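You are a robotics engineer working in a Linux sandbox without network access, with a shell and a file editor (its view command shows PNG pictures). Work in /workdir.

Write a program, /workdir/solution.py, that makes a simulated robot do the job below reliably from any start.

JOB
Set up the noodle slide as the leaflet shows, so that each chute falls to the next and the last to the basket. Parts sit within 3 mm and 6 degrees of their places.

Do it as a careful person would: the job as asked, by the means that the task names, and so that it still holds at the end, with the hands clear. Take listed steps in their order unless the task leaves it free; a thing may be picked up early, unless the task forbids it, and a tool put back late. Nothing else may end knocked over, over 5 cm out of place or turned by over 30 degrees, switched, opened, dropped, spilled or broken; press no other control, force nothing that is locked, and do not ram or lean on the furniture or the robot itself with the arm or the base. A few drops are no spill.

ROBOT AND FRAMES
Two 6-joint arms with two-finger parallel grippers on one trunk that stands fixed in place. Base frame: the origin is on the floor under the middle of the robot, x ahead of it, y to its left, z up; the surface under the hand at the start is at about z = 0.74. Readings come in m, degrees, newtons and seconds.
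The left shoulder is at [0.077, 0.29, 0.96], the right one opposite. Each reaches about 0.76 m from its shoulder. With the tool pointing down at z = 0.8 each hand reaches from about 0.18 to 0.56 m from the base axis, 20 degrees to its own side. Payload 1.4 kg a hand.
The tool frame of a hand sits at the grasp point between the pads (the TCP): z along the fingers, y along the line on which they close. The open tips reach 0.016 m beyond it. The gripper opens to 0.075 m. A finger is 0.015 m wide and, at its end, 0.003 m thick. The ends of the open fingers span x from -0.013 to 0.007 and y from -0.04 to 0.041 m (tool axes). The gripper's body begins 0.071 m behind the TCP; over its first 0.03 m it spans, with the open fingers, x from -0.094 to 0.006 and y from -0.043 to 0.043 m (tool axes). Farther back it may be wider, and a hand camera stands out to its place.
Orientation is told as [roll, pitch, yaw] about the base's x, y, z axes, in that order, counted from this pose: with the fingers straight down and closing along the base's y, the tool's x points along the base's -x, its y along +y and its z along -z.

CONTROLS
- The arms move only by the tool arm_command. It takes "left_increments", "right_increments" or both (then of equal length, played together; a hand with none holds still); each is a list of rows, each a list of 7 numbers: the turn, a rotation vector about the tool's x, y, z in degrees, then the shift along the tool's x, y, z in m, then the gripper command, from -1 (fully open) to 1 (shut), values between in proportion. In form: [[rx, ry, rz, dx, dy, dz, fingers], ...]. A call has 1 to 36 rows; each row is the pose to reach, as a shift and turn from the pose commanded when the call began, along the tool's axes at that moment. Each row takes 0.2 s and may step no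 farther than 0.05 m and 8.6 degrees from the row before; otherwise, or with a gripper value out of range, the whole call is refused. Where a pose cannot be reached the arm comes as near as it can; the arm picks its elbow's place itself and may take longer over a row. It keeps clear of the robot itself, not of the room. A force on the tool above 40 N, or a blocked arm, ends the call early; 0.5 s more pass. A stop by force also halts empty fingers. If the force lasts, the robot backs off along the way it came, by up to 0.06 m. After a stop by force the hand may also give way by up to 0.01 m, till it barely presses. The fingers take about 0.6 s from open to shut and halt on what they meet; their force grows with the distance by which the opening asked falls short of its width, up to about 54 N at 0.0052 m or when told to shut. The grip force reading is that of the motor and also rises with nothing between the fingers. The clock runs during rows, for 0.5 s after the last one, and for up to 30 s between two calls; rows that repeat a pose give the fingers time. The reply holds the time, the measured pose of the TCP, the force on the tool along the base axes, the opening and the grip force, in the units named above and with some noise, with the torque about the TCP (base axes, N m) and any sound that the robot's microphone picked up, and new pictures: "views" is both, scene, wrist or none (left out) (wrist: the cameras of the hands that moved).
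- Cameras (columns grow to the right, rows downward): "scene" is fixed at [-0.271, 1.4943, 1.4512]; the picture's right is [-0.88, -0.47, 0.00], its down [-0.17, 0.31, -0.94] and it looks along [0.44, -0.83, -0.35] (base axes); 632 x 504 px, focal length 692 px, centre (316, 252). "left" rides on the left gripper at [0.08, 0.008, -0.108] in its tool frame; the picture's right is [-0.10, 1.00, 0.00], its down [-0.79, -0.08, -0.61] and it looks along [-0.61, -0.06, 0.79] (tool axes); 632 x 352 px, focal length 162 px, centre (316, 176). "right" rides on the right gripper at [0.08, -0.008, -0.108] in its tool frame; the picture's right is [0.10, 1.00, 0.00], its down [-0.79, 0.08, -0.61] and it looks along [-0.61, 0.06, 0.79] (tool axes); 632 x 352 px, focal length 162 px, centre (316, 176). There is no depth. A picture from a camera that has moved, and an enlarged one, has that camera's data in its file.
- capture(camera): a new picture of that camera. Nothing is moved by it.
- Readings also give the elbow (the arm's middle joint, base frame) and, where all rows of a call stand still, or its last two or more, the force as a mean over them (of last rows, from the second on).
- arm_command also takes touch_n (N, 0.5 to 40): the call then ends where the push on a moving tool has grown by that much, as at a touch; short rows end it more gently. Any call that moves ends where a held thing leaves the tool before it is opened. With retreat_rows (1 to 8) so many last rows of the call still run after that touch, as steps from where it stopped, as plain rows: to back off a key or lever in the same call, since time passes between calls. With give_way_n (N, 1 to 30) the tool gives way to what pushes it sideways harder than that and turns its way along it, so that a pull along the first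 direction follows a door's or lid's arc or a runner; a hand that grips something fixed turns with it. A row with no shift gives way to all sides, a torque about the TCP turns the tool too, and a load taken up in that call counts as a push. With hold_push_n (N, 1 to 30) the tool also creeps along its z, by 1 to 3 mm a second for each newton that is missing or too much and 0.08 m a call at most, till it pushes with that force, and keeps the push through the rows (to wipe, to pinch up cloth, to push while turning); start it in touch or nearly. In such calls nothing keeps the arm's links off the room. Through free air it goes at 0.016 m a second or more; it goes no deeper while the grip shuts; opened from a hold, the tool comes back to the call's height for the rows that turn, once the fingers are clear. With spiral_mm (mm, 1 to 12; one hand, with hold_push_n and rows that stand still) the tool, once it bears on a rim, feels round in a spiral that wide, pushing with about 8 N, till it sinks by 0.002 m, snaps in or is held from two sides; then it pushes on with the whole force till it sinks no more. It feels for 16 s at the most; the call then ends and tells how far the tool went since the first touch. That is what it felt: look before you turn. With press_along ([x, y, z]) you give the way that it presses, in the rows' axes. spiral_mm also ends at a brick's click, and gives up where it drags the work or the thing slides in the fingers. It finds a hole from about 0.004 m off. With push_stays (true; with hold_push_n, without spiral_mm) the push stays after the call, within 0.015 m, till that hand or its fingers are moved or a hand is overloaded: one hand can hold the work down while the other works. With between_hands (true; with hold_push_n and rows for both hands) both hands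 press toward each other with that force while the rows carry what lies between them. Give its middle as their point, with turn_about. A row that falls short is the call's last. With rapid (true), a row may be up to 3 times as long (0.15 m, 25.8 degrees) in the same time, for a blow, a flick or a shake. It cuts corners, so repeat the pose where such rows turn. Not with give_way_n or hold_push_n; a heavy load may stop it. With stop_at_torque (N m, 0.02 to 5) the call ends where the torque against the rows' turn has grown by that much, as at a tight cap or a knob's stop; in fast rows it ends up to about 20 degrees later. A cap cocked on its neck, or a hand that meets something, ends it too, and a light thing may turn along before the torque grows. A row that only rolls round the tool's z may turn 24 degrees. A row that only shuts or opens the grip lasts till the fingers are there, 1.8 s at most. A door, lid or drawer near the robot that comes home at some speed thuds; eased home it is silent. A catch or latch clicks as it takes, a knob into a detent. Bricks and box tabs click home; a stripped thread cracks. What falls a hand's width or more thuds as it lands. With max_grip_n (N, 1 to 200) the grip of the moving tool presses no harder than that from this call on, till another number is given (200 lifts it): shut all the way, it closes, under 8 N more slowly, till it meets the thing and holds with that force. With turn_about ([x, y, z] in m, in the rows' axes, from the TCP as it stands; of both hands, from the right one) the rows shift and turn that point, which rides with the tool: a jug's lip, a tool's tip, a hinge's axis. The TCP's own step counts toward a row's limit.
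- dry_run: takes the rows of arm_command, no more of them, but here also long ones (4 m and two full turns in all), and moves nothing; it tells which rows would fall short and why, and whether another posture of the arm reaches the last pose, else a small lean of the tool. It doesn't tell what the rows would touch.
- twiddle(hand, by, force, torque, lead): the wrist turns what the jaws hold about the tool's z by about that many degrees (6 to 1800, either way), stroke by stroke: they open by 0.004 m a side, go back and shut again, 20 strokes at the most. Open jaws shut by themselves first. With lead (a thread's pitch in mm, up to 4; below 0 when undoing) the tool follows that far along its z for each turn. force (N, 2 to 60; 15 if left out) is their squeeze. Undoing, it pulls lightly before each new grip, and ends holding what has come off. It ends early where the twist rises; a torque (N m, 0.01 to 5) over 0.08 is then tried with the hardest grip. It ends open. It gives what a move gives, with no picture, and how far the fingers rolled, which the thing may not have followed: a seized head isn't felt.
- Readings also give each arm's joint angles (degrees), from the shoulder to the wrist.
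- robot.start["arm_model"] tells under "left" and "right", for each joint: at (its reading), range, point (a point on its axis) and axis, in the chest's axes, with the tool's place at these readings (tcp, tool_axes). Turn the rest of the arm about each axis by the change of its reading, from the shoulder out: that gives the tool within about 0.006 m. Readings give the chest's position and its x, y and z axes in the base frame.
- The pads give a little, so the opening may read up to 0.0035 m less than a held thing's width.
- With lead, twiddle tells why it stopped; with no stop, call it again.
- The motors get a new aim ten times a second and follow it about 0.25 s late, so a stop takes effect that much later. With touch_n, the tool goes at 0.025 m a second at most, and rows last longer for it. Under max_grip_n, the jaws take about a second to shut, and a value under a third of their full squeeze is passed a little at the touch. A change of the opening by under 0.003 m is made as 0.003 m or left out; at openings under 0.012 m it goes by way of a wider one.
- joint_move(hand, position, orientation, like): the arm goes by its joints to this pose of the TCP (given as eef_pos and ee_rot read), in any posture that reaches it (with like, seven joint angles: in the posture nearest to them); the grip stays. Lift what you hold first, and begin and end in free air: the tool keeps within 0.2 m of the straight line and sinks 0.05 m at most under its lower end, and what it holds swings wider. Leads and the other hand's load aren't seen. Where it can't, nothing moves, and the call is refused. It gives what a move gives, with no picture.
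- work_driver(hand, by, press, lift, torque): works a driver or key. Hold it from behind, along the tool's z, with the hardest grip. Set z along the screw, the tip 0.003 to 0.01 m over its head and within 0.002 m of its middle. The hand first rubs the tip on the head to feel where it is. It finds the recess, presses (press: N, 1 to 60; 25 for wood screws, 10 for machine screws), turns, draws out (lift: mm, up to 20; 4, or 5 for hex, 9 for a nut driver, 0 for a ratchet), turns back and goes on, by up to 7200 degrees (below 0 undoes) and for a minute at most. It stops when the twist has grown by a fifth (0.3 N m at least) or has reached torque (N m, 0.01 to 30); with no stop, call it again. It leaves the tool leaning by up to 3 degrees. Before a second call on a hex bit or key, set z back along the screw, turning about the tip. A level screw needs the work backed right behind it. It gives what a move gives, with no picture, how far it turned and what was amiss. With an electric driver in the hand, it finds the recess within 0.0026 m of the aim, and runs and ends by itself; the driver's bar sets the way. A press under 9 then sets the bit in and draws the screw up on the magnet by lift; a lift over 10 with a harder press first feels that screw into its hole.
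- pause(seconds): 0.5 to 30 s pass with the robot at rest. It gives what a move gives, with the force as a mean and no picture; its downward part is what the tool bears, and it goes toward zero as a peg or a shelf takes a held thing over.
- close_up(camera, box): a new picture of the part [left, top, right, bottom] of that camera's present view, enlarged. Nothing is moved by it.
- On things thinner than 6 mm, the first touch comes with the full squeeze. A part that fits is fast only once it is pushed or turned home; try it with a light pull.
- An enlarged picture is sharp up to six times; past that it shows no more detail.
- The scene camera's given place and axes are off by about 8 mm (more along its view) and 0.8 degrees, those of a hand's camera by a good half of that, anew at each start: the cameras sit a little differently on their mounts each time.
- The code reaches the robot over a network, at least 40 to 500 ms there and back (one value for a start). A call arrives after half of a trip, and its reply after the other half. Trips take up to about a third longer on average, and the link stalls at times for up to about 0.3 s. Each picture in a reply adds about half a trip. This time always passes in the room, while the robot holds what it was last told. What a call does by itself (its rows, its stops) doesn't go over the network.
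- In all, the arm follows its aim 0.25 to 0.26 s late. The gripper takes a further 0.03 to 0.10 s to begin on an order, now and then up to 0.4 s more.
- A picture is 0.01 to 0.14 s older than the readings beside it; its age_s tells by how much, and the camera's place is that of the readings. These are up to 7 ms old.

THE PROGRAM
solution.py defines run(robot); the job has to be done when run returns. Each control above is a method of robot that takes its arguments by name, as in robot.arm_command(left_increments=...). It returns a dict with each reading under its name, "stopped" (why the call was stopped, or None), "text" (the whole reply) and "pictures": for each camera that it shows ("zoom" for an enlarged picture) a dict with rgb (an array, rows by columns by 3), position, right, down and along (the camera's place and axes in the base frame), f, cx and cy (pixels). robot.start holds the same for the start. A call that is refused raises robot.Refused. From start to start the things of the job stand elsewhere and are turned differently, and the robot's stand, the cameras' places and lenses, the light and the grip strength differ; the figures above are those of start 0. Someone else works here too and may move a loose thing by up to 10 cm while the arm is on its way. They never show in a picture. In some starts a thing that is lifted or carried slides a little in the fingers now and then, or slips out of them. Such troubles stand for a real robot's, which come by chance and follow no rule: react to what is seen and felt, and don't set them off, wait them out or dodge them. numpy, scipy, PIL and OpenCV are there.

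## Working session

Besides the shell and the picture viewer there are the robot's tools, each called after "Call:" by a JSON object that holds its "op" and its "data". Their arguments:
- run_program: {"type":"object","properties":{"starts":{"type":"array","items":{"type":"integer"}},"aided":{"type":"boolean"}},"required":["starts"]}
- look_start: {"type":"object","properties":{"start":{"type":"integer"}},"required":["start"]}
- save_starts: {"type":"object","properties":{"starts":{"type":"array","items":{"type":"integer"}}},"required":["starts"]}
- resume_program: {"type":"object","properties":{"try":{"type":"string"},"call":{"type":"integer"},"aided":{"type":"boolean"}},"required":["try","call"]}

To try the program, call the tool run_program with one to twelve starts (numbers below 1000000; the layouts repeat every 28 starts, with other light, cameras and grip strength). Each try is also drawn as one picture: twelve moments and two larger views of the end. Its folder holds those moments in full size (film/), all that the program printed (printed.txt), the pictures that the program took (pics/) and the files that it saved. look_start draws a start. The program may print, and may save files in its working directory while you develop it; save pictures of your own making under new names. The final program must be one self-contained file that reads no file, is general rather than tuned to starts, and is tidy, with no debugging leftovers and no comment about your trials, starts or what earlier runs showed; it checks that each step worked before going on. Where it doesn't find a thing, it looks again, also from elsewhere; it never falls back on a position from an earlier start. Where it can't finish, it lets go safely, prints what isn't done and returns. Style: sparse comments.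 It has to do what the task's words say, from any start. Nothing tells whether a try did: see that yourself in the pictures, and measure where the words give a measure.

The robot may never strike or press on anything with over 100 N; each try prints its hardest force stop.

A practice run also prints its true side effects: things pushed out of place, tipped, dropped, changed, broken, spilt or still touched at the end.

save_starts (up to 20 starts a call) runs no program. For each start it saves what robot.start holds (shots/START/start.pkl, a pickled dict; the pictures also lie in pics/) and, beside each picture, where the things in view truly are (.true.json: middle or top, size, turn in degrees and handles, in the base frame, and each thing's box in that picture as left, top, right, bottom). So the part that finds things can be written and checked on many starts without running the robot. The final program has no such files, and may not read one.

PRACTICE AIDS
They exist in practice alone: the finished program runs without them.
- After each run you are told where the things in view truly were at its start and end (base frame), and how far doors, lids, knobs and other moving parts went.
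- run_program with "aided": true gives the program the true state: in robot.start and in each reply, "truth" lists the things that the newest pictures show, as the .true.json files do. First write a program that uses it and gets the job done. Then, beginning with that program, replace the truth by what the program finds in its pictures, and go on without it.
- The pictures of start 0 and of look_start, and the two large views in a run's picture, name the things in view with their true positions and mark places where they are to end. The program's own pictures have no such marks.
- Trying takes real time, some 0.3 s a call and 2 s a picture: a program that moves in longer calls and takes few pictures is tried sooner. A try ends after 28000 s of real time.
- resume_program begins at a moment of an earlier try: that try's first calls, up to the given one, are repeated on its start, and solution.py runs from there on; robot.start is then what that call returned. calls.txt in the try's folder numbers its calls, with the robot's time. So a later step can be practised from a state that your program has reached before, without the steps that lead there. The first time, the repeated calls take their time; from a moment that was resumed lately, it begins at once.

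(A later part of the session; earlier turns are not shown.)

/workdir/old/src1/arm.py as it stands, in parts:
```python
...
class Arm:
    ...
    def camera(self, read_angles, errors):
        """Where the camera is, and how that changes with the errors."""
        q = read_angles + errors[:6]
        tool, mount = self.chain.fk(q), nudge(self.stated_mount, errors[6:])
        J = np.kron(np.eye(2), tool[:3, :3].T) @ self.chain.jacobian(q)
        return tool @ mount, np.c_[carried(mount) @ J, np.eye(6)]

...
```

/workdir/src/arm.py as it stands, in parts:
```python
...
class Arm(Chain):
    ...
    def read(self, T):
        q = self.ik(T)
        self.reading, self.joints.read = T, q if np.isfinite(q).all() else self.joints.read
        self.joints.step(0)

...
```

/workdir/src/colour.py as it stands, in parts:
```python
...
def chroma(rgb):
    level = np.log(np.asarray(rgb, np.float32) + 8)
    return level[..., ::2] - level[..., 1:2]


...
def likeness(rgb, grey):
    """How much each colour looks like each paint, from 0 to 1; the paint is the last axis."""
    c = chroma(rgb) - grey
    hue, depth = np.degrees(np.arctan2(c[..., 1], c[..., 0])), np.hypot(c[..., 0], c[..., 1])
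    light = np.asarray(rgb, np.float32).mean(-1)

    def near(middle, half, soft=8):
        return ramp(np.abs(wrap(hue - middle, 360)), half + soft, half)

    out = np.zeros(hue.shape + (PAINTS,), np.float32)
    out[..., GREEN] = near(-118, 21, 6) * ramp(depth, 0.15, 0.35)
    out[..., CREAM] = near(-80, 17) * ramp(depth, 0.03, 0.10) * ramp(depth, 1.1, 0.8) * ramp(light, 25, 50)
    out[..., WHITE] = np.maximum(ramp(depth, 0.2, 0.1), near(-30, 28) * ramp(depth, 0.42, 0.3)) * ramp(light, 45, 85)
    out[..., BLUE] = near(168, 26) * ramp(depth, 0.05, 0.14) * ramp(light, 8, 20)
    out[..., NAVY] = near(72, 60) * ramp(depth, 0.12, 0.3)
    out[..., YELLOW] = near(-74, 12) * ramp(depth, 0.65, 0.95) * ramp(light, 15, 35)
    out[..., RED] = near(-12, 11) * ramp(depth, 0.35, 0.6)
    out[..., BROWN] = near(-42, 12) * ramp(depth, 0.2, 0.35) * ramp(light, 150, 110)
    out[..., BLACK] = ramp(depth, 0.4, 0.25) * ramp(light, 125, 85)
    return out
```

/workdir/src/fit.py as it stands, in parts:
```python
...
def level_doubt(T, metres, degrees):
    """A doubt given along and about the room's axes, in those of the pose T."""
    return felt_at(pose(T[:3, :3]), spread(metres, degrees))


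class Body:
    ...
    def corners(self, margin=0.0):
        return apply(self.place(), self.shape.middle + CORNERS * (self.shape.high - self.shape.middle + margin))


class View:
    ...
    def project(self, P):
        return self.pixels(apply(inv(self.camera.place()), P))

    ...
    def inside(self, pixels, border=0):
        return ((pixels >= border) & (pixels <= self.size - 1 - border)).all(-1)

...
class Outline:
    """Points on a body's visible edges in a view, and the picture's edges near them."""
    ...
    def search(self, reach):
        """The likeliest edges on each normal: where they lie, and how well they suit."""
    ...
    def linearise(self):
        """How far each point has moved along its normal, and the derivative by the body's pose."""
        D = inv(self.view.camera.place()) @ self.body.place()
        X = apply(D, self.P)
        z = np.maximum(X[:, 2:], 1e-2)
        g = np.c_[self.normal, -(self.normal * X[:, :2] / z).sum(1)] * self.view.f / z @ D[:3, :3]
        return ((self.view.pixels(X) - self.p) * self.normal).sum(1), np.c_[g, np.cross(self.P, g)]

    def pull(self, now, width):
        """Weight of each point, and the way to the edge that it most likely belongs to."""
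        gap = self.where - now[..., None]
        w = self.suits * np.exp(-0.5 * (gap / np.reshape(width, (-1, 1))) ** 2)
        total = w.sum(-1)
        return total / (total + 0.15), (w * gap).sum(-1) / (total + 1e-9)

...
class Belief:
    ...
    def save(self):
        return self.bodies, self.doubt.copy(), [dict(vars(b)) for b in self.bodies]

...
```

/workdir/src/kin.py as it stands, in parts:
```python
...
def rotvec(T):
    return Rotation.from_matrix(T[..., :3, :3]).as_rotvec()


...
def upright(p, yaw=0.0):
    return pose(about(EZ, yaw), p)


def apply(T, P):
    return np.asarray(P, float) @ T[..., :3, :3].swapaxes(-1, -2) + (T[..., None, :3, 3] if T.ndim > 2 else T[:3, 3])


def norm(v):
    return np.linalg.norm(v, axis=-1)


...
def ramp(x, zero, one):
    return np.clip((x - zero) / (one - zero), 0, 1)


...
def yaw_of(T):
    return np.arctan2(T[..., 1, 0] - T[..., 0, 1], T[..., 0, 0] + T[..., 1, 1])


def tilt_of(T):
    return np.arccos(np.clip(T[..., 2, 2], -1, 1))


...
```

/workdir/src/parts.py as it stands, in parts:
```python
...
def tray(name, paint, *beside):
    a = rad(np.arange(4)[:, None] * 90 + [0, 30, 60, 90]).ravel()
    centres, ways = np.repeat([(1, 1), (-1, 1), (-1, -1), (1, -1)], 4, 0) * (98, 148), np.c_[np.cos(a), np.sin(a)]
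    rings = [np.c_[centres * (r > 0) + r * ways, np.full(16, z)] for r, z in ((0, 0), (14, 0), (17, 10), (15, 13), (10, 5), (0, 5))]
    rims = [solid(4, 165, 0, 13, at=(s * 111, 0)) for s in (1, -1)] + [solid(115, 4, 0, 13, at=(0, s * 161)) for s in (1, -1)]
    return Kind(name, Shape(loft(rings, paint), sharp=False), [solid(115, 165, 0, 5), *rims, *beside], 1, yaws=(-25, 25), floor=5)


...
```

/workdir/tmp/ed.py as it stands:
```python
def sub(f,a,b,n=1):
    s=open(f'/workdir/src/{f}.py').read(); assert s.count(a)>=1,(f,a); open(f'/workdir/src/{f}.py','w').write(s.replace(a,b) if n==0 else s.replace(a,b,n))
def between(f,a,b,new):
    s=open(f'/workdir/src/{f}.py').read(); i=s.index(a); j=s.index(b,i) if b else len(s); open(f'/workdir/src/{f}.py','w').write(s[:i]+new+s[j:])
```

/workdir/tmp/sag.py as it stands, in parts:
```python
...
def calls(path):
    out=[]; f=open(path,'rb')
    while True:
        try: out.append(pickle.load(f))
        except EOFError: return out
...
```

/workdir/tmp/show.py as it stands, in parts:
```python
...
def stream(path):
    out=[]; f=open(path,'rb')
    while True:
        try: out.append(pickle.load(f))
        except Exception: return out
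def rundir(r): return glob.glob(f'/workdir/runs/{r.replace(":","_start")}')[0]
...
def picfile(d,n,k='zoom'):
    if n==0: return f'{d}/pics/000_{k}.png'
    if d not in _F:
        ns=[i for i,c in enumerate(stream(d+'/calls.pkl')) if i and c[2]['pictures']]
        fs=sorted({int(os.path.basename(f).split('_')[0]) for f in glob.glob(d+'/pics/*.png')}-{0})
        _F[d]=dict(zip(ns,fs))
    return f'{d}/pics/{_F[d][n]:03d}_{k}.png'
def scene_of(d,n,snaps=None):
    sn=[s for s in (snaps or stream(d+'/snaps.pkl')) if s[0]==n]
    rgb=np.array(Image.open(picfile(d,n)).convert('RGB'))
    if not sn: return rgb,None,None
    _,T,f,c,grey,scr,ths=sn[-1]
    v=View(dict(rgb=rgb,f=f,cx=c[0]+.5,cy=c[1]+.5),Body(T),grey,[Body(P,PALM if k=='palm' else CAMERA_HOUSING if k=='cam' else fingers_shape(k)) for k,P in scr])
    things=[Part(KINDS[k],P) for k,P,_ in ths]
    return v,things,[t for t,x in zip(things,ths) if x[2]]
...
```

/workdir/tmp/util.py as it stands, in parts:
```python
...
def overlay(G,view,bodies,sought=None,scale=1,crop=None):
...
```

```bash
cd /workdir/tmp && cat show.py replay.py | cut -c1-200; cat ../sm ../lg
```

```text
# show.py run n n n ... : overlays of the fitted outlines (yellow = matched)
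from util import *
import os
G=load('kin','shape','colour','fit','parts'); globals().update(G)
KINDS={k.name:k for k in (*STOCK,*FIXTURES,BASE)}
def stream(path):
    out=[]; f=open(path,'rb')
    while True:
        try: out.append(pickle.load(f))
        except Exception: return out
def rundir(r): return glob.glob(f'/workdir/runs/{r.replace(":","_start")}')[0]
_F={}
def picfile(d,n,k='zoom'):
    if n==0: return f'{d}/pics/000_{k}.png'
    if d not in _F:
        ns=[i for i,c in enumerate(stream(d+'/calls.pkl')) if i and c[2]['pictures']]
        fs=sorted({int(os.path.basename(f).split('_')[0]) for f in glob.glob(d+'/pics/*.png')}-{0})
        _F[d]=dict(zip(ns,fs))
    return f'{d}/pics/{_F[d][n]:03d}_{k}.png'
def scene_of(d,n,snaps=None):
    sn=[s for s in (snaps or stream(d+'/snaps.pkl')) if s[0]==n]
    rgb=np.array(Image.open(picfile(d,n)).convert('RGB'))
    if not sn: return rgb,None,None
    _,T,f,c,grey,scr,ths=sn[-1]
    v=View(dict(rgb=rgb,f=f,cx=c[0]+.5,cy=c[1]+.5),Body(T),grey,[Body(P,PALM if k=='palm' else CAMERA_HOUSING if k=='cam' else fingers_shape(k)) for k,P in scr])
    things=[Part(KINDS[k],P) for k,P,_ in ths]
    return v,things,[t for t,x in zip(things,ths) if x[2]]
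if __name__=='__main__':
    d=rundir(sys.argv[1]); snaps=stream(d+'/snaps.pkl'); ims=[]
    picfile(d,min(s[0] for s in snaps if s[0]))
    for n in map(int,sys.argv[2:]):
        n=max(k for k in _F[d] if k<=n)
        v,things,sought=scene_of(d,n,snaps)
        im=v if things is None else overlay(G,v,things,sought)
        if im.shape[0]>352 and len(sys.argv)>4: im=cv2.resize(im,None,fx=352/504,fy=352/504,interpolation=cv2.INTER_AREA)
        cv2.putText(im,str(n),(4,16),0,0.6,(255,0,0),2); ims.append(im)
    mont(ims,2,'/workdir/tmp/a.png')
# replay.py run [own] : runs solution.py (or the run's own) on the recorded replies
from show import *
class Done(BaseException): pass
class Fake:
    class Refused(Exception): pass
    def __init__(s,d,until=1e9):
        s.d,s.calls,s.n,s.until=d,stream(d+'/calls.pkl'),0,until; s.start=s.fill(0)
    def fill(s,n):
        r=s.calls[n][2]
        for k,p in r['pictures'].items(): p['rgb']=np.array(Image.open(picfile(s.d,n,k)).convert('RGB')); p['n']=n
        return r
    def __getattr__(s,name):
        def call(**kw):
            s.n+=1
            if s.n>=len(s.calls) or s.n>s.until: raise Done('end')
            if s.calls[s.n][0]!=name: raise Done('diverged at %d'%s.n)
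            r=s.fill(s.n); D=s.G['DEV']; D['calls']=s.n; D['truth']=r.get('truth') or D['truth']; return r
        return call
def replay(r,own=False,until=1e9):
    d=rundir(r); g={'__name__':'sol'}; exec(compile(open(d+'/solution.py' if own else '/workdir/solution.py').read(),'solution.py','exec'),g)
    g['DEV'].update(replay=True,logname='/workdir/tmp/replay.log'); f=Fake(d,until); f.G=g; job=g['Job'](f)
    try: job.work()
    except Done as e: print(e)
    return job,g
if __name__=='__main__': replay(sys.argv[1],len(sys.argv)>2)
#!/bin/bash
# sm RUN : setbacks of each start
for d in /workdir/runs/$1_start*; do echo "== ${d##*start} $(tail -1 $d/log.txt | cut -d']' -f1)] $(grep -E 'SETBACK|GONE|LAG|Error' $d/log.txt | sed -E 's/^\[([0-9]+) p[0-9]+ [0-9]+s\] +(SETBACK )?(the )?/\1 /' | cut -c1-50 | head -14 | tr '\n' ';')"; done
#!/bin/bash
# lg RUN:START from to [regex] : log lines by call number
d=runs/${1/:/_start}
awk -v a=$2 -v b=$3 '{n=substr($1,2)+0; if(n>=a&&n<=b)print}' /workdir/$d/log.txt | grep -v 'stops so far' | grep -E "${4:-.}" | sed -E 's/^\[([0-9]+) p[0-9]+ [0-9]+s\] +/\1 /; s/ +/ /g; s/\[ /[/g; s/ \]/]/g' | cut -c1-${W:-150} | head -${N:-45}
```

```bash
cd /workdir && cp -r src old/src024 && cd tmp && cat > tw.py <<'E'
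from show import *
import re
FLIP=TROUGH@upright((0,0,0),math.pi)@inv(TROUGH)
for r in sys.argv[1:]:
    d=rundir(r); snaps=stream(d+'/snaps.pkl'); out=[]
    L=open(d+'/log.txt').read().split('\n'); last=''
    for l in L:
        if ' aim ' in l: last=l
        if '  inspect' in l and 'chute' in last:
            n=int(l[1:].split()[0]); picfile(d,min(s[0] for s in snaps if s[0]))
            v,things,sought=scene_of(d,n,snaps)
            if not sought: continue
            p=sought[0]; T=p.T; res=[]
            for S in T,T@FLIP:
                p.T=S; fit([v],things,[p],[p],level_doubt(S,[0.005,0.005,0.0012],[1,1,6]),(4,)); res.append('%.2f/%.2f t%.0f'%(p.match,p.detail,deg(tilt_of(p.T))))
            out.append(' vs '.join(res)+' '+(re.findall(r' y(-?\d+) t\d+/',l) or [''])[0])
    print(r,' | '.join(out))
E
python3 tw.py 024:2 024:3 024:6 024:8 024:9 024:10 024:11 024:12 021:13 2>&1 | cut -c1-330
```

```text
024:2 0.97/0.82 t1 vs 0.79/0.73 t10 -0 | 0.97/0.84 t1 vs 0.79/0.74 t10 -0 | 0.89/0.78 t1 vs 0.74/0.69 t11 -1 | 0.94/0.80 t1 vs 0.77/0.71 t10 -0
024:3 0.72/0.72 t1 vs 0.57/0.63 t10 -0 | 0.96/0.79 t1 vs 0.81/0.70 t10 -0 | 0.74/0.72 t1 vs 0.60/0.64 t11 -0 | 0.86/0.68 t0 vs 0.75/0.63 t9 -1
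024:6 0.68/0.68 t1 vs 0.56/0.60 t10 -1 | 0.96/0.81 t2 vs 0.86/0.74 t8 0 | 0.78/0.58 t12 vs 0.82/0.62 t8 179 | 0.77/0.57 t13 vs 0.75/0.60 t7 180 | 0.78/0.57 t13 vs 0.80/0.59 t7 -180 | 0.82/0.58 t1 vs 0.66/0.43 t8 -1
024:8 0.87/0.78 t1 vs 0.72/0.71 t10 -0 | 0.84/0.76 t1 vs 0.70/0.70 t11 -0 | 0.86/0.74 t2 vs 0.79/0.70 t11 -0 | 0.87/0.76 t1 vs 0.75/0.70 t10 0
024:9 0.87/0.79 t1 vs 0.76/0.73 t10 1 | 0.84/0.78 t1 vs 0.71/0.72 t10 -0 | 0.93/0.82 t1 vs 0.80/0.70 t9 0
024:10 0.74/0.72 t1 vs 0.61/0.64 t10 1 | 0.94/0.78 t1 vs 0.87/0.73 t9 -0 | 0.73/0.71 t1 vs 0.61/0.64 t10 -0 | 0.71/0.63 t0 vs 0.75/0.60 t10 -0
024:11 0.79/0.75 t1 vs 0.64/0.67 t10 -0 | 0.77/0.74 t1 vs 0.61/0.66 t10 0 | 0.94/0.81 t0 vs 0.75/0.70 t10 -0 | 0.88/0.78 t2 vs 0.76/0.70 t11 -0
024:12 0.93/0.81 t1 vs 0.77/0.72 t10 -1 | 0.94/0.82 t1 vs 0.79/0.73 t10 0 | 0.83/0.77 t1 vs 0.69/0.69 t10 -1 | 0.77/0.64 t6 vs 0.66/0.62 t11 -1
021:13 0.75/0.73 t1 vs 0.59/0.63 t11 -1 | 0.72/0.70 t1 vs 0.57/0.62 t10 -1 | 0.96/0.83 t81 vs 0.86/0.71 t81 -1 | 0.99/0.79 t79 vs 0.86/0.73 t80 -1 | 0.76/0.65 t1 vs 0.78/0.68 t10 -1
```

```bash
cd /workdir/tmp && grep -E "inspect" ../runs/021_start13/log.txt | grep -E " (3|4|2)[0-9][0-9] \[" | cut -c1-140 | tail -4; python3 show.py 024:6 678 395 1125 57
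```

```text
[491 p174 880s]   inspect 0.98 298 [ 1.   0.9  3.1  0.8 -0.   0.7] (527 366 759 y46 t80) ERR(1 2 0 y-1 t80/80)
[511 p178 1046s]   inspect 0.78 412 [ 3.3  5.4  3.2  0.  -0.5 -0.6] (369 207 743 y44 t0) ERR(2 5 3 y-1 t1/0)
[546 p188 1097s]   inspect 0.98 202 [ -3.2  -5.3   0.2  -0.8  -0.3 -15.5] (582 -435 747 y-2 t1) ERR(-7 -2 2 y-3 t1/0)
[579 p204 1162s]   inspect 0.99 204 [-0.5 -1.3 -0.1 -0.5 -0.2 10.1] (584 -431 746 y3 t1) ERR(-5 -2 1 y3 t1/0)
```

View /workdir/tmp/a.png

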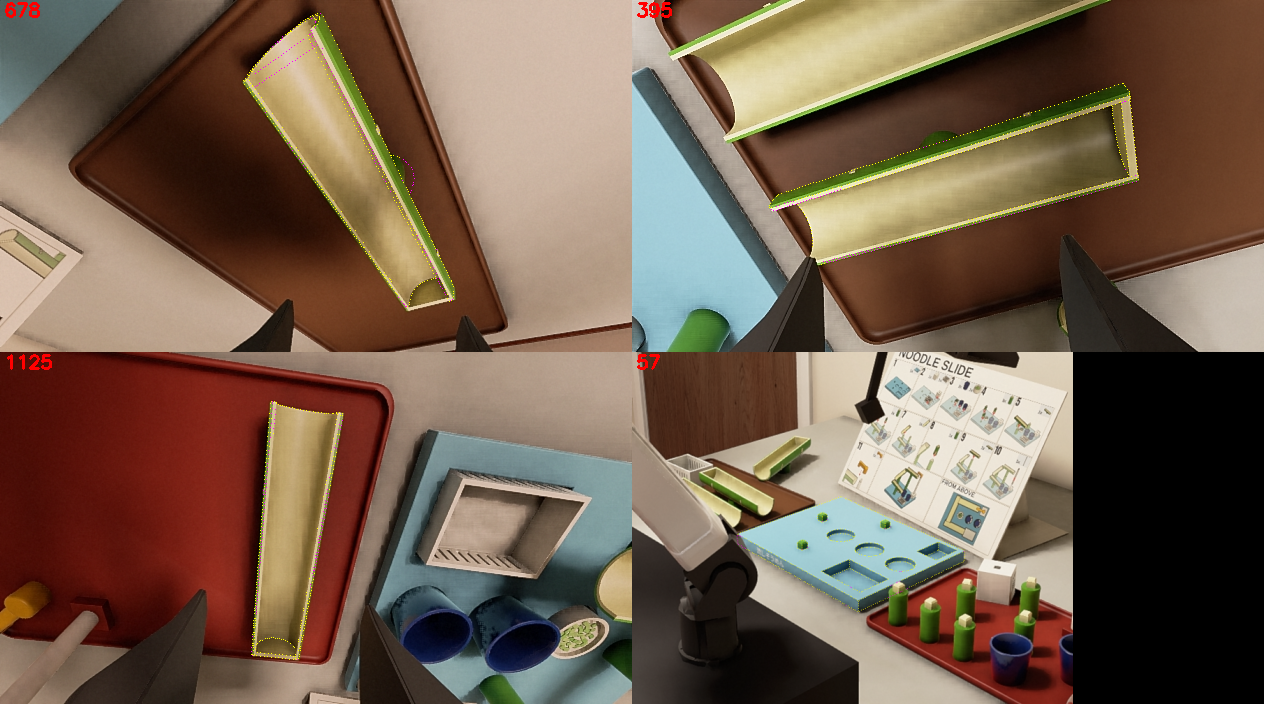

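```bash
cd /workdir/tmp && cat > tw2.py <<'E'
from show import *
FLIP=TROUGH@upright((0,0,0),math.pi)@inv(TROUGH)
for r,n in ('024:6',678),('024:6',795),('024:6',816),('021:13',511),('024:6',395):
    d=rundir(r); snaps=stream(d+'/snaps.pkl'); picfile(d,min(s[0] for s in snaps if s[0]))
    v,things,sought=scene_of(d,n,snaps); p=sought[0]; T=p.T; res=[]
    lev=lambda T: upright(np.r_[T[:2,3],0.744],yaw_of(T))
    for S in T,T@FLIP,lev(T),lev(T@FLIP):
      for reach in ((40,20,8,4),):
        p.T=S; fit([v],things,[p],[p],level_doubt(S,[0.005,0.005,0.0012],[1,1,6]),reach); res.append('%.2f/%.2f/%d t%.0f'%(p.match,p.detail,p.seen,deg(tilt_of(p.T))))
    print(r,n,' | '.join(res))
    if n in(678,395):
        p.T=lev(T@FLIP) if n==678 else T; fit([v],things,[p],[p],level_doubt(S,[0.005,0.005,0.0012],[1,1,6]),reach)
        im=overlay(G,v,things,[p]); c=v.project(p.corners()); x0,y0=np.maximum(c.min(0)-10,0).astype(int); x1,y1=(c.max(0)+10).astype(int)
        im=im[y0:y1,x0:x1]; Image.fromarray(cv2.resize(im,None,fx=2,fy=2,interpolation=cv2.INTER_NEAREST)).save(f'b{n}.png')
a,b=Image.open('b678.png'),Image.open('b395.png'); M=Image.new('RGB',(a.width+b.width,max(a.height,b.height))); M.paste(a,(0,0)); M.paste(b,(a.width,0)); M.save('a.png'); print(M.size)
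E
python3 tw2.py
```

```text
024:6 678 0.72/0.54/414 t12 | 0.83/0.62/382 t8 | 0.55/0.48/410 t2 | 0.65/0.55/373 t3
024:6 795 0.77/0.57/407 t13 | 0.81/0.63/384 t7 | 0.50/0.47/421 t2 | 0.63/0.55/379 t3
024:6 816 0.79/0.56/383 t13 | 0.86/0.63/383 t7 | 0.51/0.47/418 t3 | 0.69/0.56/377 t3
021:13 511 0.75/0.64/413 t1 | 0.78/0.68/366 t10 | 0.74/0.64/414 t0 | 0.55/0.54/364 t2
024:6 395 0.68/0.68/388 t1 | 0.57/0.62/390 t11 | 0.70/0.69/395 t1 | 0.54/0.54/380 t2
(1292, 636)
```

View /workdir/tmp/a.png

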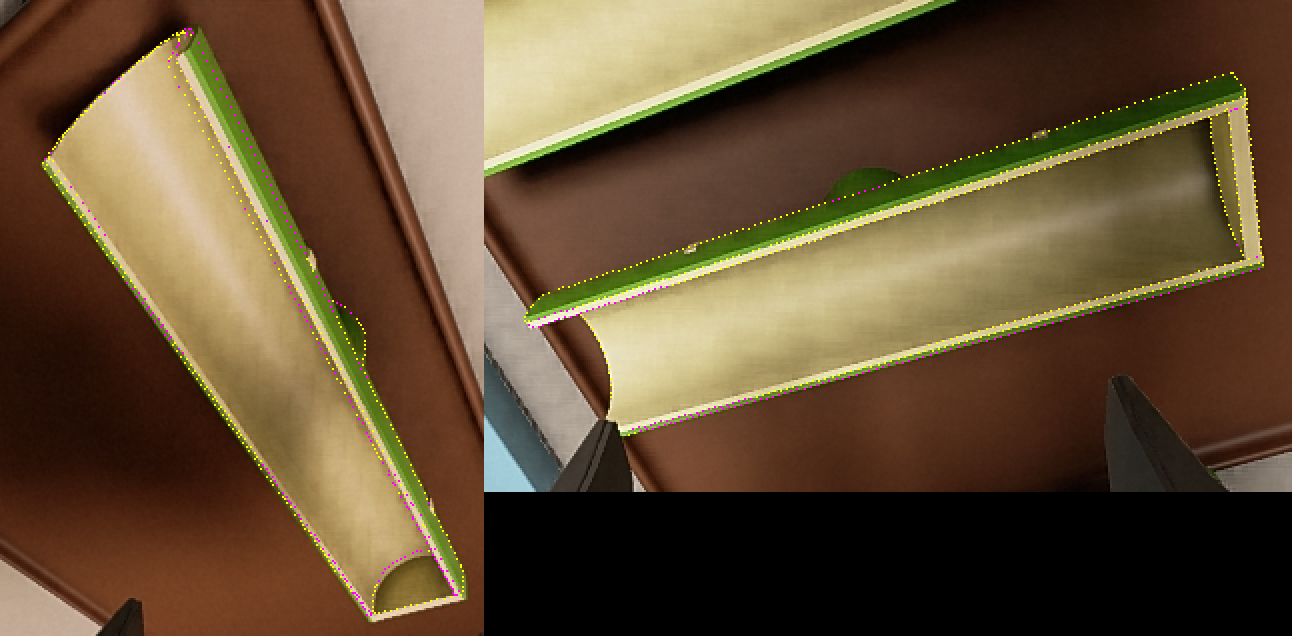

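```bash
cd /workdir/tmp && cat > tw3.py <<'E'
from show import *
r,n='024:6',395
d=rundir(r); snaps=stream(d+'/snaps.pkl'); picfile(d,min(s[0] for s in snaps if s[0]))
v,things,sought=scene_of(d,n,snaps); p=sought[0]
o=Outline(v,p,things); L=apply(inv(TROUGH),o.P)*1000
print('open end',(L[:,0]>84).sum(), np.round(L[L[:,0]>84][:,1:],0).tolist())
o.search(4); w=o.pull(o.linearise()[0],1.0)[0]
key=np.round(L[:,1:]*2)/2; mid=np.abs(L[:,0])<80
for k in np.unique(key[mid],axis=0):
    m=mid&(key==k).all(1)
    if m.sum()>8: print(k,m.sum(),'rim',o.rim[m].mean().round(1),'w',w[m].mean().round(2),'in/out',np.bincount(o.inner[m]).argmax(),np.bincount(o.outer[m]).argmax(),'gap',np.median(o.pull(o.linearise()[0],2.0)[1][m]).round(1))
print(inv(p.T)@v.camera.T[:,3], v.f)
im=overlay(G,v,things,[p]); Image.fromarray(cv2.resize(im[150:280,120:330],None,fx=5,fy=5,interpolation=cv2.INTER_NEAREST)).save('a.png')
E
python3 tw3.py
```

```text
open end 27 [[-20.0, 7.0], [-19.0, 8.0], [-20.0, 6.0], [-18.0, 8.0], [-19.0, 8.0], [-20.0, 1.0], [-20.0, 2.0], [-17.0, 8.0], [-20.0, -4.0], [-20.0, -2.0], [-19.0, -5.0], [-18.0, -8.0], [-6.0, -16.0], [-5.0, -16.0], [-3.0, -17.0], [-1.0, -17.0], [1.0, -17.0], [3.0, -17.0], [5.0, -16.0], [6.0, -16.0], [8.0, -15.0], [10.0, -14.0], [11.0, -13.0], [13.0, -11.0], [14.0, -10.0], [15.0, -8.0], [16.0, -6.0]]
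[-19.   8.] 92 rim 0.0 w 0.81 in/out 2 1 gap -0.2
[-18.   -8.5] 95 rim 1.0 w 0.81 in/out 1 8 gap -0.1
[-17.   8.] 101 rim 1.0 w 0.72 in/out 2 2 gap 0.3
[17.  8.] 42 rim 0.0 w 0.87 in/out 2 2 gap -0.1
[19.  8.] 89 rim 0.0 w 0.72 in/out 1 2 gap 0.5
[20.  8.] 89 rim 1.0 w 0.08 in/out 1 8 gap -2.1
[-0.0304 -0.0982  0.2443  1.    ] 469.8
```

View /workdir/tmp/a.png

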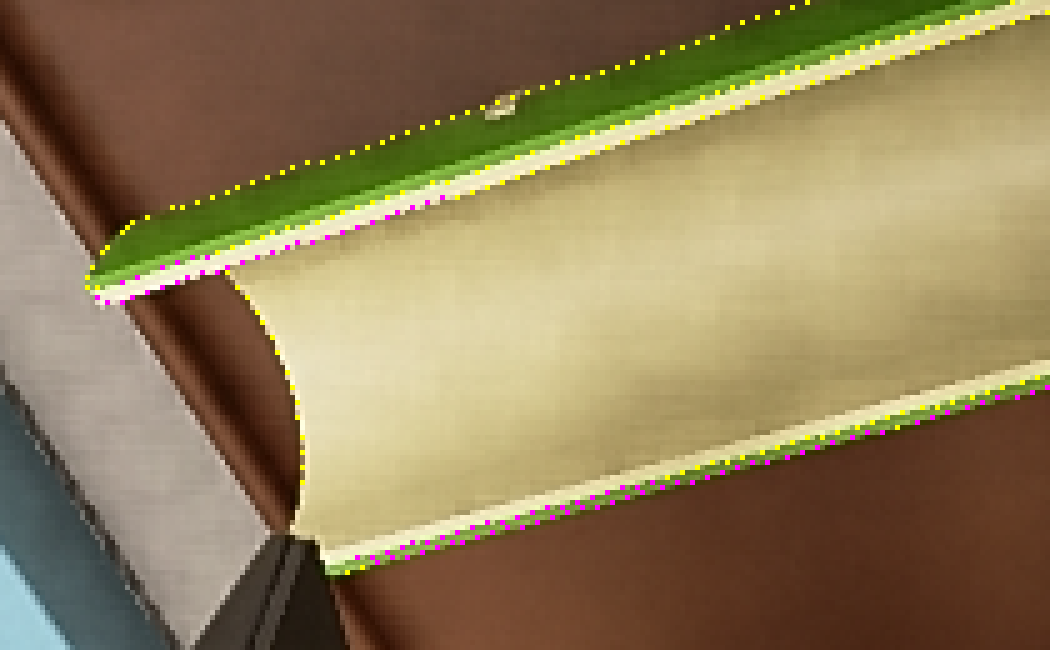

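```bash
cd /workdir/tmp && python3 - <<'E'
from ed import *
sub('parts',"((0, 0), (14, 0), (17, 10), (15, 13), (10, 5), (0, 5))","((0, 0), (14, 0), (17, 10), (15, 13), (10, 5), (9, 0.5), (0, 0.5))")
E
cat > tw2.py <<'E'
from show import *
FLIP=TROUGH@upright((0,0,0),math.pi)@inv(TROUGH)
for r,n in ('024:6',678),('024:6',795),('024:6',816),('021:13',511),('024:6',395),('024:10',0):
    d=rundir(r); snaps=stream(d+'/snaps.pkl'); picfile(d,min(s[0] for s in snaps if s[0]))
    if not n: continue
    v,things,sought=scene_of(d,n,snaps); p=sought[0]; T=p.T
    lev=lambda T: upright(np.r_[T[:2,3],0.744],yaw_of(T))
    for sz in 0.0012,0.004:
      res=[]
      for S in T,T@FLIP,lev(T),lev(T@FLIP):
        p.T=S; fit([v],things,[p],[p],level_doubt(S,[0.005,0.005,sz],[1,1,6]),(40,20,8,4)); res.append('%.2f/%.2f z%.0f t%.0f'%(p.match,p.detail,1000*p.T[2,3],deg(tilt_of(p.T))))
      print(r,n,sz,' | '.join(res))
E
python3 tw2.py; cd ..; ./lg 024:6 0 60 "calibrated|scene"
```

```text
024:6 678 0.0012 0.72/0.54 z752 t12 | 0.83/0.62 z752 t8 | 0.55/0.48 z743 t2 | 0.65/0.55 z746 t3
024:6 678 0.004 0.73/0.54 z752 t13 | 0.83/0.62 z752 t8 | 0.52/0.47 z743 t2 | 0.71/0.56 z750 t4
024:6 795 0.0012 0.77/0.57 z750 t13 | 0.81/0.63 z750 t7 | 0.50/0.47 z743 t2 | 0.63/0.55 z746 t3
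024:6 795 0.004 0.77/0.57 z750 t13 | 0.79/0.63 z751 t7 | 0.51/0.46 z742 t2 | 0.68/0.56 z749 t4
024:6 816 0.0012 0.79/0.56 z750 t13 | 0.86/0.63 z750 t7 | 0.51/0.47 z743 t3 | 0.69/0.56 z746 t3
024:6 816 0.004 0.81/0.58 z750 t13 | 0.82/0.63 z750 t7 | 0.52/0.47 z743 t3 | 0.69/0.56 z748 t4
021:13 511 0.0012 0.75/0.64 z744 t1 | 0.78/0.68 z744 t10 | 0.74/0.64 z744 t0 | 0.55/0.54 z745 t2
021:13 511 0.004 0.74/0.64 z744 t1 | 0.78/0.69 z744 t10 | 0.76/0.64 z744 t0 | 0.57/0.54 z747 t2
024:6 395 0.0012 0.69/0.68 z743 t1 | 0.55/0.61 z743 t11 | 0.71/0.69 z743 t1 | 0.52/0.53 z744 t2
024:6 395 0.004 0.69/0.68 z743 t1 | 0.65/0.63 z740 t12 | 0.69/0.68 z743 t1 | 0.53/0.53 z744 t1
13 calibrated left 0.98 0.83 [1.09 0.68 0.59 1.69 1.05 0.32] (487 -69 740 y-91 t0)
26 calibrated right 1.0 0.84 [-0.59 -0.31 1.14 1.01 -1.34 -1.08] (484 -72 740 y-91 t0)
30 scene 0.92 536 (485 -72 740 y-91 t0)
```

```bash
cd /workdir/tmp && cat > tw3.py <<'E'
from show import *
FLIP=TROUGH@upright((0,0,0),math.pi)@inv(TROUGH)
r,n='024:6',678
d=rundir(r); snaps=stream(d+'/snaps.pkl'); picfile(d,min(s[0] for s in snaps if s[0]))
v,things,sought=scene_of(d,n,snaps); p=sought[0]; T=p.T
c=stream(d+'/calls.pkl')[n][2]['truth']; ts=[t for x in (c.values() if isinstance(c,dict) else [c]) for t in (x['things'] if isinstance(x,dict) else x)]
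print([{k:t[k] for k in ('centre','yaw','tilt')} for t in ts if 'chute' in t['name']])
ims=[]
for S,sd in (T@FLIP,[0.005,0.005,0.0012,1]),(upright(np.r_[T[:2,3],0.751],yaw_of(T@FLIP)),[0.005,0.005,0.005,0.1]):
    p.T=S; fit([v],things,[p],[p],level_doubt(S,sd[:3],[sd[3],sd[3],6]),(20,8,4)); print(p.match,p.detail,p.T[:3,3],deg(rotvec(upright((0,0,0),-yaw_of(p.T))@p.T)),inv(p.T)@v.camera.T[:,3])
    o=Outline(v,p,things); L=apply(inv(TROUGH),o.P)*1000
    o.search(4); w=o.pull(o.linearise()[0],1.0)[0]
    key=np.round(L[:,1:]*2)/2; mid=np.abs(L[:,0])<80
    for k in np.unique(key[mid],axis=0):
        m=mid&(key==k).all(1)
        if m.sum()>8: print(k,m.sum(),'rim',o.rim[m].mean().round(1),'w',w[m].mean().round(2),'gap',np.median(o.pull(o.linearise()[0],2.0)[1][m]).round(1))
    im=overlay(G,v,things,[p]); ims.append(cv2.resize(im[10:200,240:400],None,fx=4,fy=4,interpolation=cv2.INTER_NEAREST))
Image.fromarray(np.hstack(ims)).save('a.png')
E
python3 tw3.py
```

```text
[{'centre': [0.39, 0.203, 0.77], 'yaw': -88.0, 'tilt': 0}, {'centre': [0.422, -0.034, 0.837], 'yaw': -91.0, 'tilt': 0}, {'centre': [0.519, 0.024, 0.887], 'yaw': 178.0, 'tilt': 0}]
0.8293963254593176 0.6221070178619832 [0.3771 0.204  0.7517] [-7.7831 -0.2024 -0.    ] [ 0.1226 -0.0979  0.1838  1.    ]
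[-19.   8.] 65 rim 0.0 w 0.64 gap 0.5
[-18.   -8.5] 82 rim 1.0 w 0.83 gap 0.0
[-17.   8.] 92 rim 1.0 w 0.65 gap 0.7
[19.  8.] 81 rim 0.0 w 0.43 gap 0.2
[20.  8.] 81 rim 1.0 w 0.57 gap -1.1
0.6182795698924731 0.5548336063787074 [0.3819 0.2044 0.7508] [-0.0139  0.0408 -0.    ] [ 0.1227 -0.0759  0.1968  1.    ]
[-19.5  -4.5] 88 rim 1.0 w 0.84 gap -0.1
[-19.   8.] 69 rim 0.0 w 0.36 gap -1.7
[-17.   8.] 91 rim 1.0 w 0.28 gap 0.4
[17.  8.] 15 rim 0.0 w 0.25 gap -0.4
[19.  8.] 82 rim 0.0 w 0.44 gap 0.4
[20.  8.] 84 rim 1.0 w 0.5 gap -1.4
```

View /workdir/tmp/a.png

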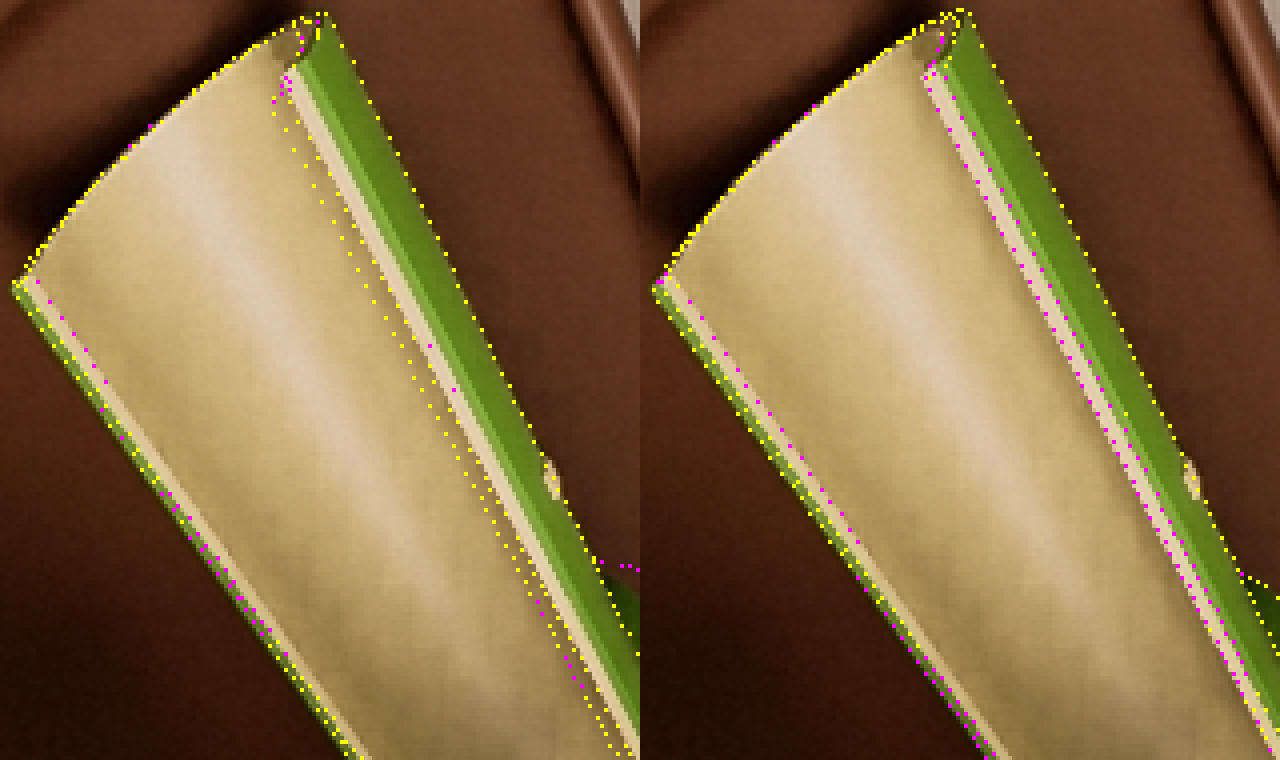

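```bash
cd /workdir/tmp && cat > tw4.py <<'E'
from show import *
import re
FLIP=TROUGH@upright((0,0,0),math.pi)@inv(TROUGH)
for r in sys.argv[1:]:
    d=rundir(r); snaps=stream(d+'/snaps.pkl'); out=[]
    L=open(d+'/log.txt').read().split('\n'); last=''
    for l in L:
        if ' aim ' in l: last=l; side=l.split(' chute ')[-1][:1]
        if '  inspect' in l and 'chute' in last:
            n=int(l[1:].split()[0]); picfile(d,min(s[0] for s in snaps if s[0]))
            v,things,sought=scene_of(d,n,snaps)
            if not sought: continue
            p=sought[0]
            if r=='024:6' and n==678: p.T=upright((0.3819,0.2044,0.7508),yaw_of(p.T@FLIP))
            elif tilt_of(p.T)>0.08: continue
            P=apply(p.T@TROUGH,np.array([(x,y,8) for x in range(-70,70,4) for y in (-17.9,17.9)])/1000); px=v.project(P); px=px[v.inside(px,2)].round().astype(int)
            rgb=v.rgb[px[:,1],px[:,0]].astype(float); rgb=np.median(rgb[rgb.sum(1)>np.median(rgb.sum(1))-1],0); c=chroma(rgb)-v.grey
            out.append('%s h%.0f d%.2f L%.0f c%.1f'%(side,deg(np.arctan2(c[1],c[0])),norm(c),rgb.mean(),likeness(rgb,v.grey)[CREAM]))
    print(r,v.grey.round(2),' | '.join(out))
E
python3 tw4.py 024:2 024:3 024:6 024:8 024:9 024:10 024:11 024:12 021:13 021:0 021:1 021:4 021:5 021:7 2>&1 | cut -c1-200
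```

```text
024:2 [ 0.01 -0.03] l h-90 d0.20 L233 c1.0 | l h-94 d0.20 L236 c1.0 | l h-95 d0.19 L236 c1.0 | l h-91 d0.22 L232 c1.0
024:3 [ 0.05 -0.09] l h-90 d0.25 L177 c1.0 | l h-92 d0.23 L197 c1.0 | l h-89 d0.24 L178 c1.0 | l h-92 d0.24 L173 c1.0
024:6 [ 0.13 -0.12] l h-96 d0.18 L212 c1.0 | l h-92 d0.22 L190 c1.0 | r h-112 d0.11 L197 c0.0 | r h-107 d0.16 L188 c0.0
024:8 [ 0.02 -0.07] l h-85 d0.21 L209 c1.0 | l h-89 d0.23 L214 c1.0 | l h-91 d0.23 L228 c1.0 | l h-95 d0.17 L236 c1.0
024:9 [-0.01 -0.01] l h-87 d0.24 L185 c1.0 | l h-87 d0.22 L200 c1.0 | l h-90 d0.23 L196 c1.0
024:10 [ 0.   -0.05] l h-90 d0.21 L191 c1.0 | l h-89 d0.22 L184 c1.0 | l h-91 d0.19 L204 c1.0 | l h-91 d0.22 L192 c1.0
024:11 [ 0.02 -0.05] l h-89 d0.25 L200 c1.0 | l h-89 d0.23 L206 c1.0 | l h-91 d0.25 L229 c1.0 | l h-96 d0.21 L208 c1.0
024:12 [ 0.02 -0.07] l h-86 d0.22 L184 c1.0 | l h-90 d0.24 L170 c1.0 | l h-87 d0.24 L171 c1.0
021:13 [ 0.02 -0.05] l h-90 d0.23 L199 c1.0 | l h-92 d0.23 L196 c1.0 | r h-98 d0.12 L242 c0.9
021:0 [ 0.06 -0.09] l h-89 d0.22 L189 c1.0 | l h-91 d0.24 L181 c1.0 | l h-83 d0.27 L167 c1.0 | l h-92 d0.22 L200 c1.0
021:1 [ 0.04 -0.04] l h-86 d0.17 L199 c1.0 | l h-90 d0.18 L175 c1.0 | l h-94 d0.17 L188 c1.0
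021:4 [ 0.01 -0.08] l h-88 d0.21 L186 c1.0 | l h-87 d0.24 L184 c1.0 | l h-90 d0.23 L191 c1.0 | r h-102 d0.10 L240 c0.4
021:5 [ 0.01 -0.08] l h-85 d0.25 L165 c1.0 | l h-88 d0.24 L173 c1.0 | l h-87 d0.23 L193 c1.0
021:7 [-0.01 -0.04] l h-88 d0.13 L242 c1.0 | r h-102 d0.11 L231 c0.4 | l h-97 d0.15 L235 c1.0
```

```bash
cd /workdir/tmp && python3 - <<'E'
from ed import *
sub('colour',"""    out[..., CREAM] = near(-80, 17) * ramp(depth, 0.03, 0.10) * ramp(depth, 1.1, 0.8) * ramp(light, 25, 50)
""","""    pale = ramp(depth, 0.3, 0.15) * ramp(light, 100, 140)
    out[..., CREAM] = near(-80 - 12 * pale, 17 + 12 * pale) * ramp(depth, 0.03, 0.10) * ramp(depth, 1.1, 0.8) * ramp(light, 25, 50)
""")
E
python3 tw2.py | grep 0.0012; python3 tw.py 024:6 024:10 021:13 021:4 021:7 | cut -c1-300
```

```text
024:6 678 0.0012 0.74/0.61 z752 t10 | 0.86/0.64 z752 t7 | 0.68/0.56 z743 t3 | 0.88/0.68 z748 t1
024:6 795 0.0012 0.83/0.67 z750 t10 | 0.88/0.70 z750 t3 | 0.70/0.58 z743 t3 | 0.90/0.72 z748 t1
024:6 816 0.0012 0.81/0.65 z750 t11 | 0.90/0.68 z750 t3 | 0.68/0.56 z743 t3 | 0.91/0.72 z748 t1
021:13 511 0.0012 0.86/0.73 z744 t1 | 0.84/0.74 z744 t10 | 0.84/0.73 z744 t0 | 0.68/0.61 z747 t4
024:6 395 0.0012 0.75/0.72 z743 t1 | 0.61/0.64 z743 t11 | 0.79/0.73 z743 t1 | 0.57/0.55 z744 t1
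024:6 0.76/0.72 t1 vs 0.62/0.63 t10 -1 | 0.96/0.81 t2 vs 0.86/0.75 t8 0 | 0.80/0.60 t12 vs 0.85/0.64 t8 179 | 0.76/0.58 t12 vs 0.81/0.61 t7 180 | 0.78/0.58 t13 vs 0.83/0.61 t7 -180 | 0.94/0.64 t1 vs 0.76/0.48 t8 -1
024:10 0.74/0.72 t1 vs 0.61/0.64 t10 1 | 0.94/0.78 t1 vs 0.87/0.73 t9 -0 | 0.73/0.71 t1 vs 0.61/0.64 t10 -0 | 0.71/0.63 t0 vs 0.75/0.60 t10 -0
021:13 0.75/0.73 t1 vs 0.59/0.64 t11 -1 | 0.72/0.71 t1 vs 0.57/0.63 t10 -1 | 0.96/0.83 t81 vs 0.86/0.71 t81 -1 | 0.99/0.79 t79 vs 0.86/0.73 t80 -1 | 0.86/0.73 t0 vs 0.86/0.75 t10 -1
021:4 0.86/0.78 t1 vs 0.71/0.69 t10 -1 | 0.86/0.78 t1 vs 0.72/0.70 t10 -0 | 0.93/0.79 t1 vs 0.86/0.76 t11 0 | 0.82/0.69 t2 vs 0.83/0.70 t8 -0
021:7 0.82/0.61 t8 vs 0.75/0.55 t13 1 | 0.90/0.78 t1 vs 0.82/0.72 t11 -1 | 0.83/0.72 t1 vs 0.79/0.71 t10 1 | 0.92/0.81 t1 vs 0.75/0.70 t10 -0
```

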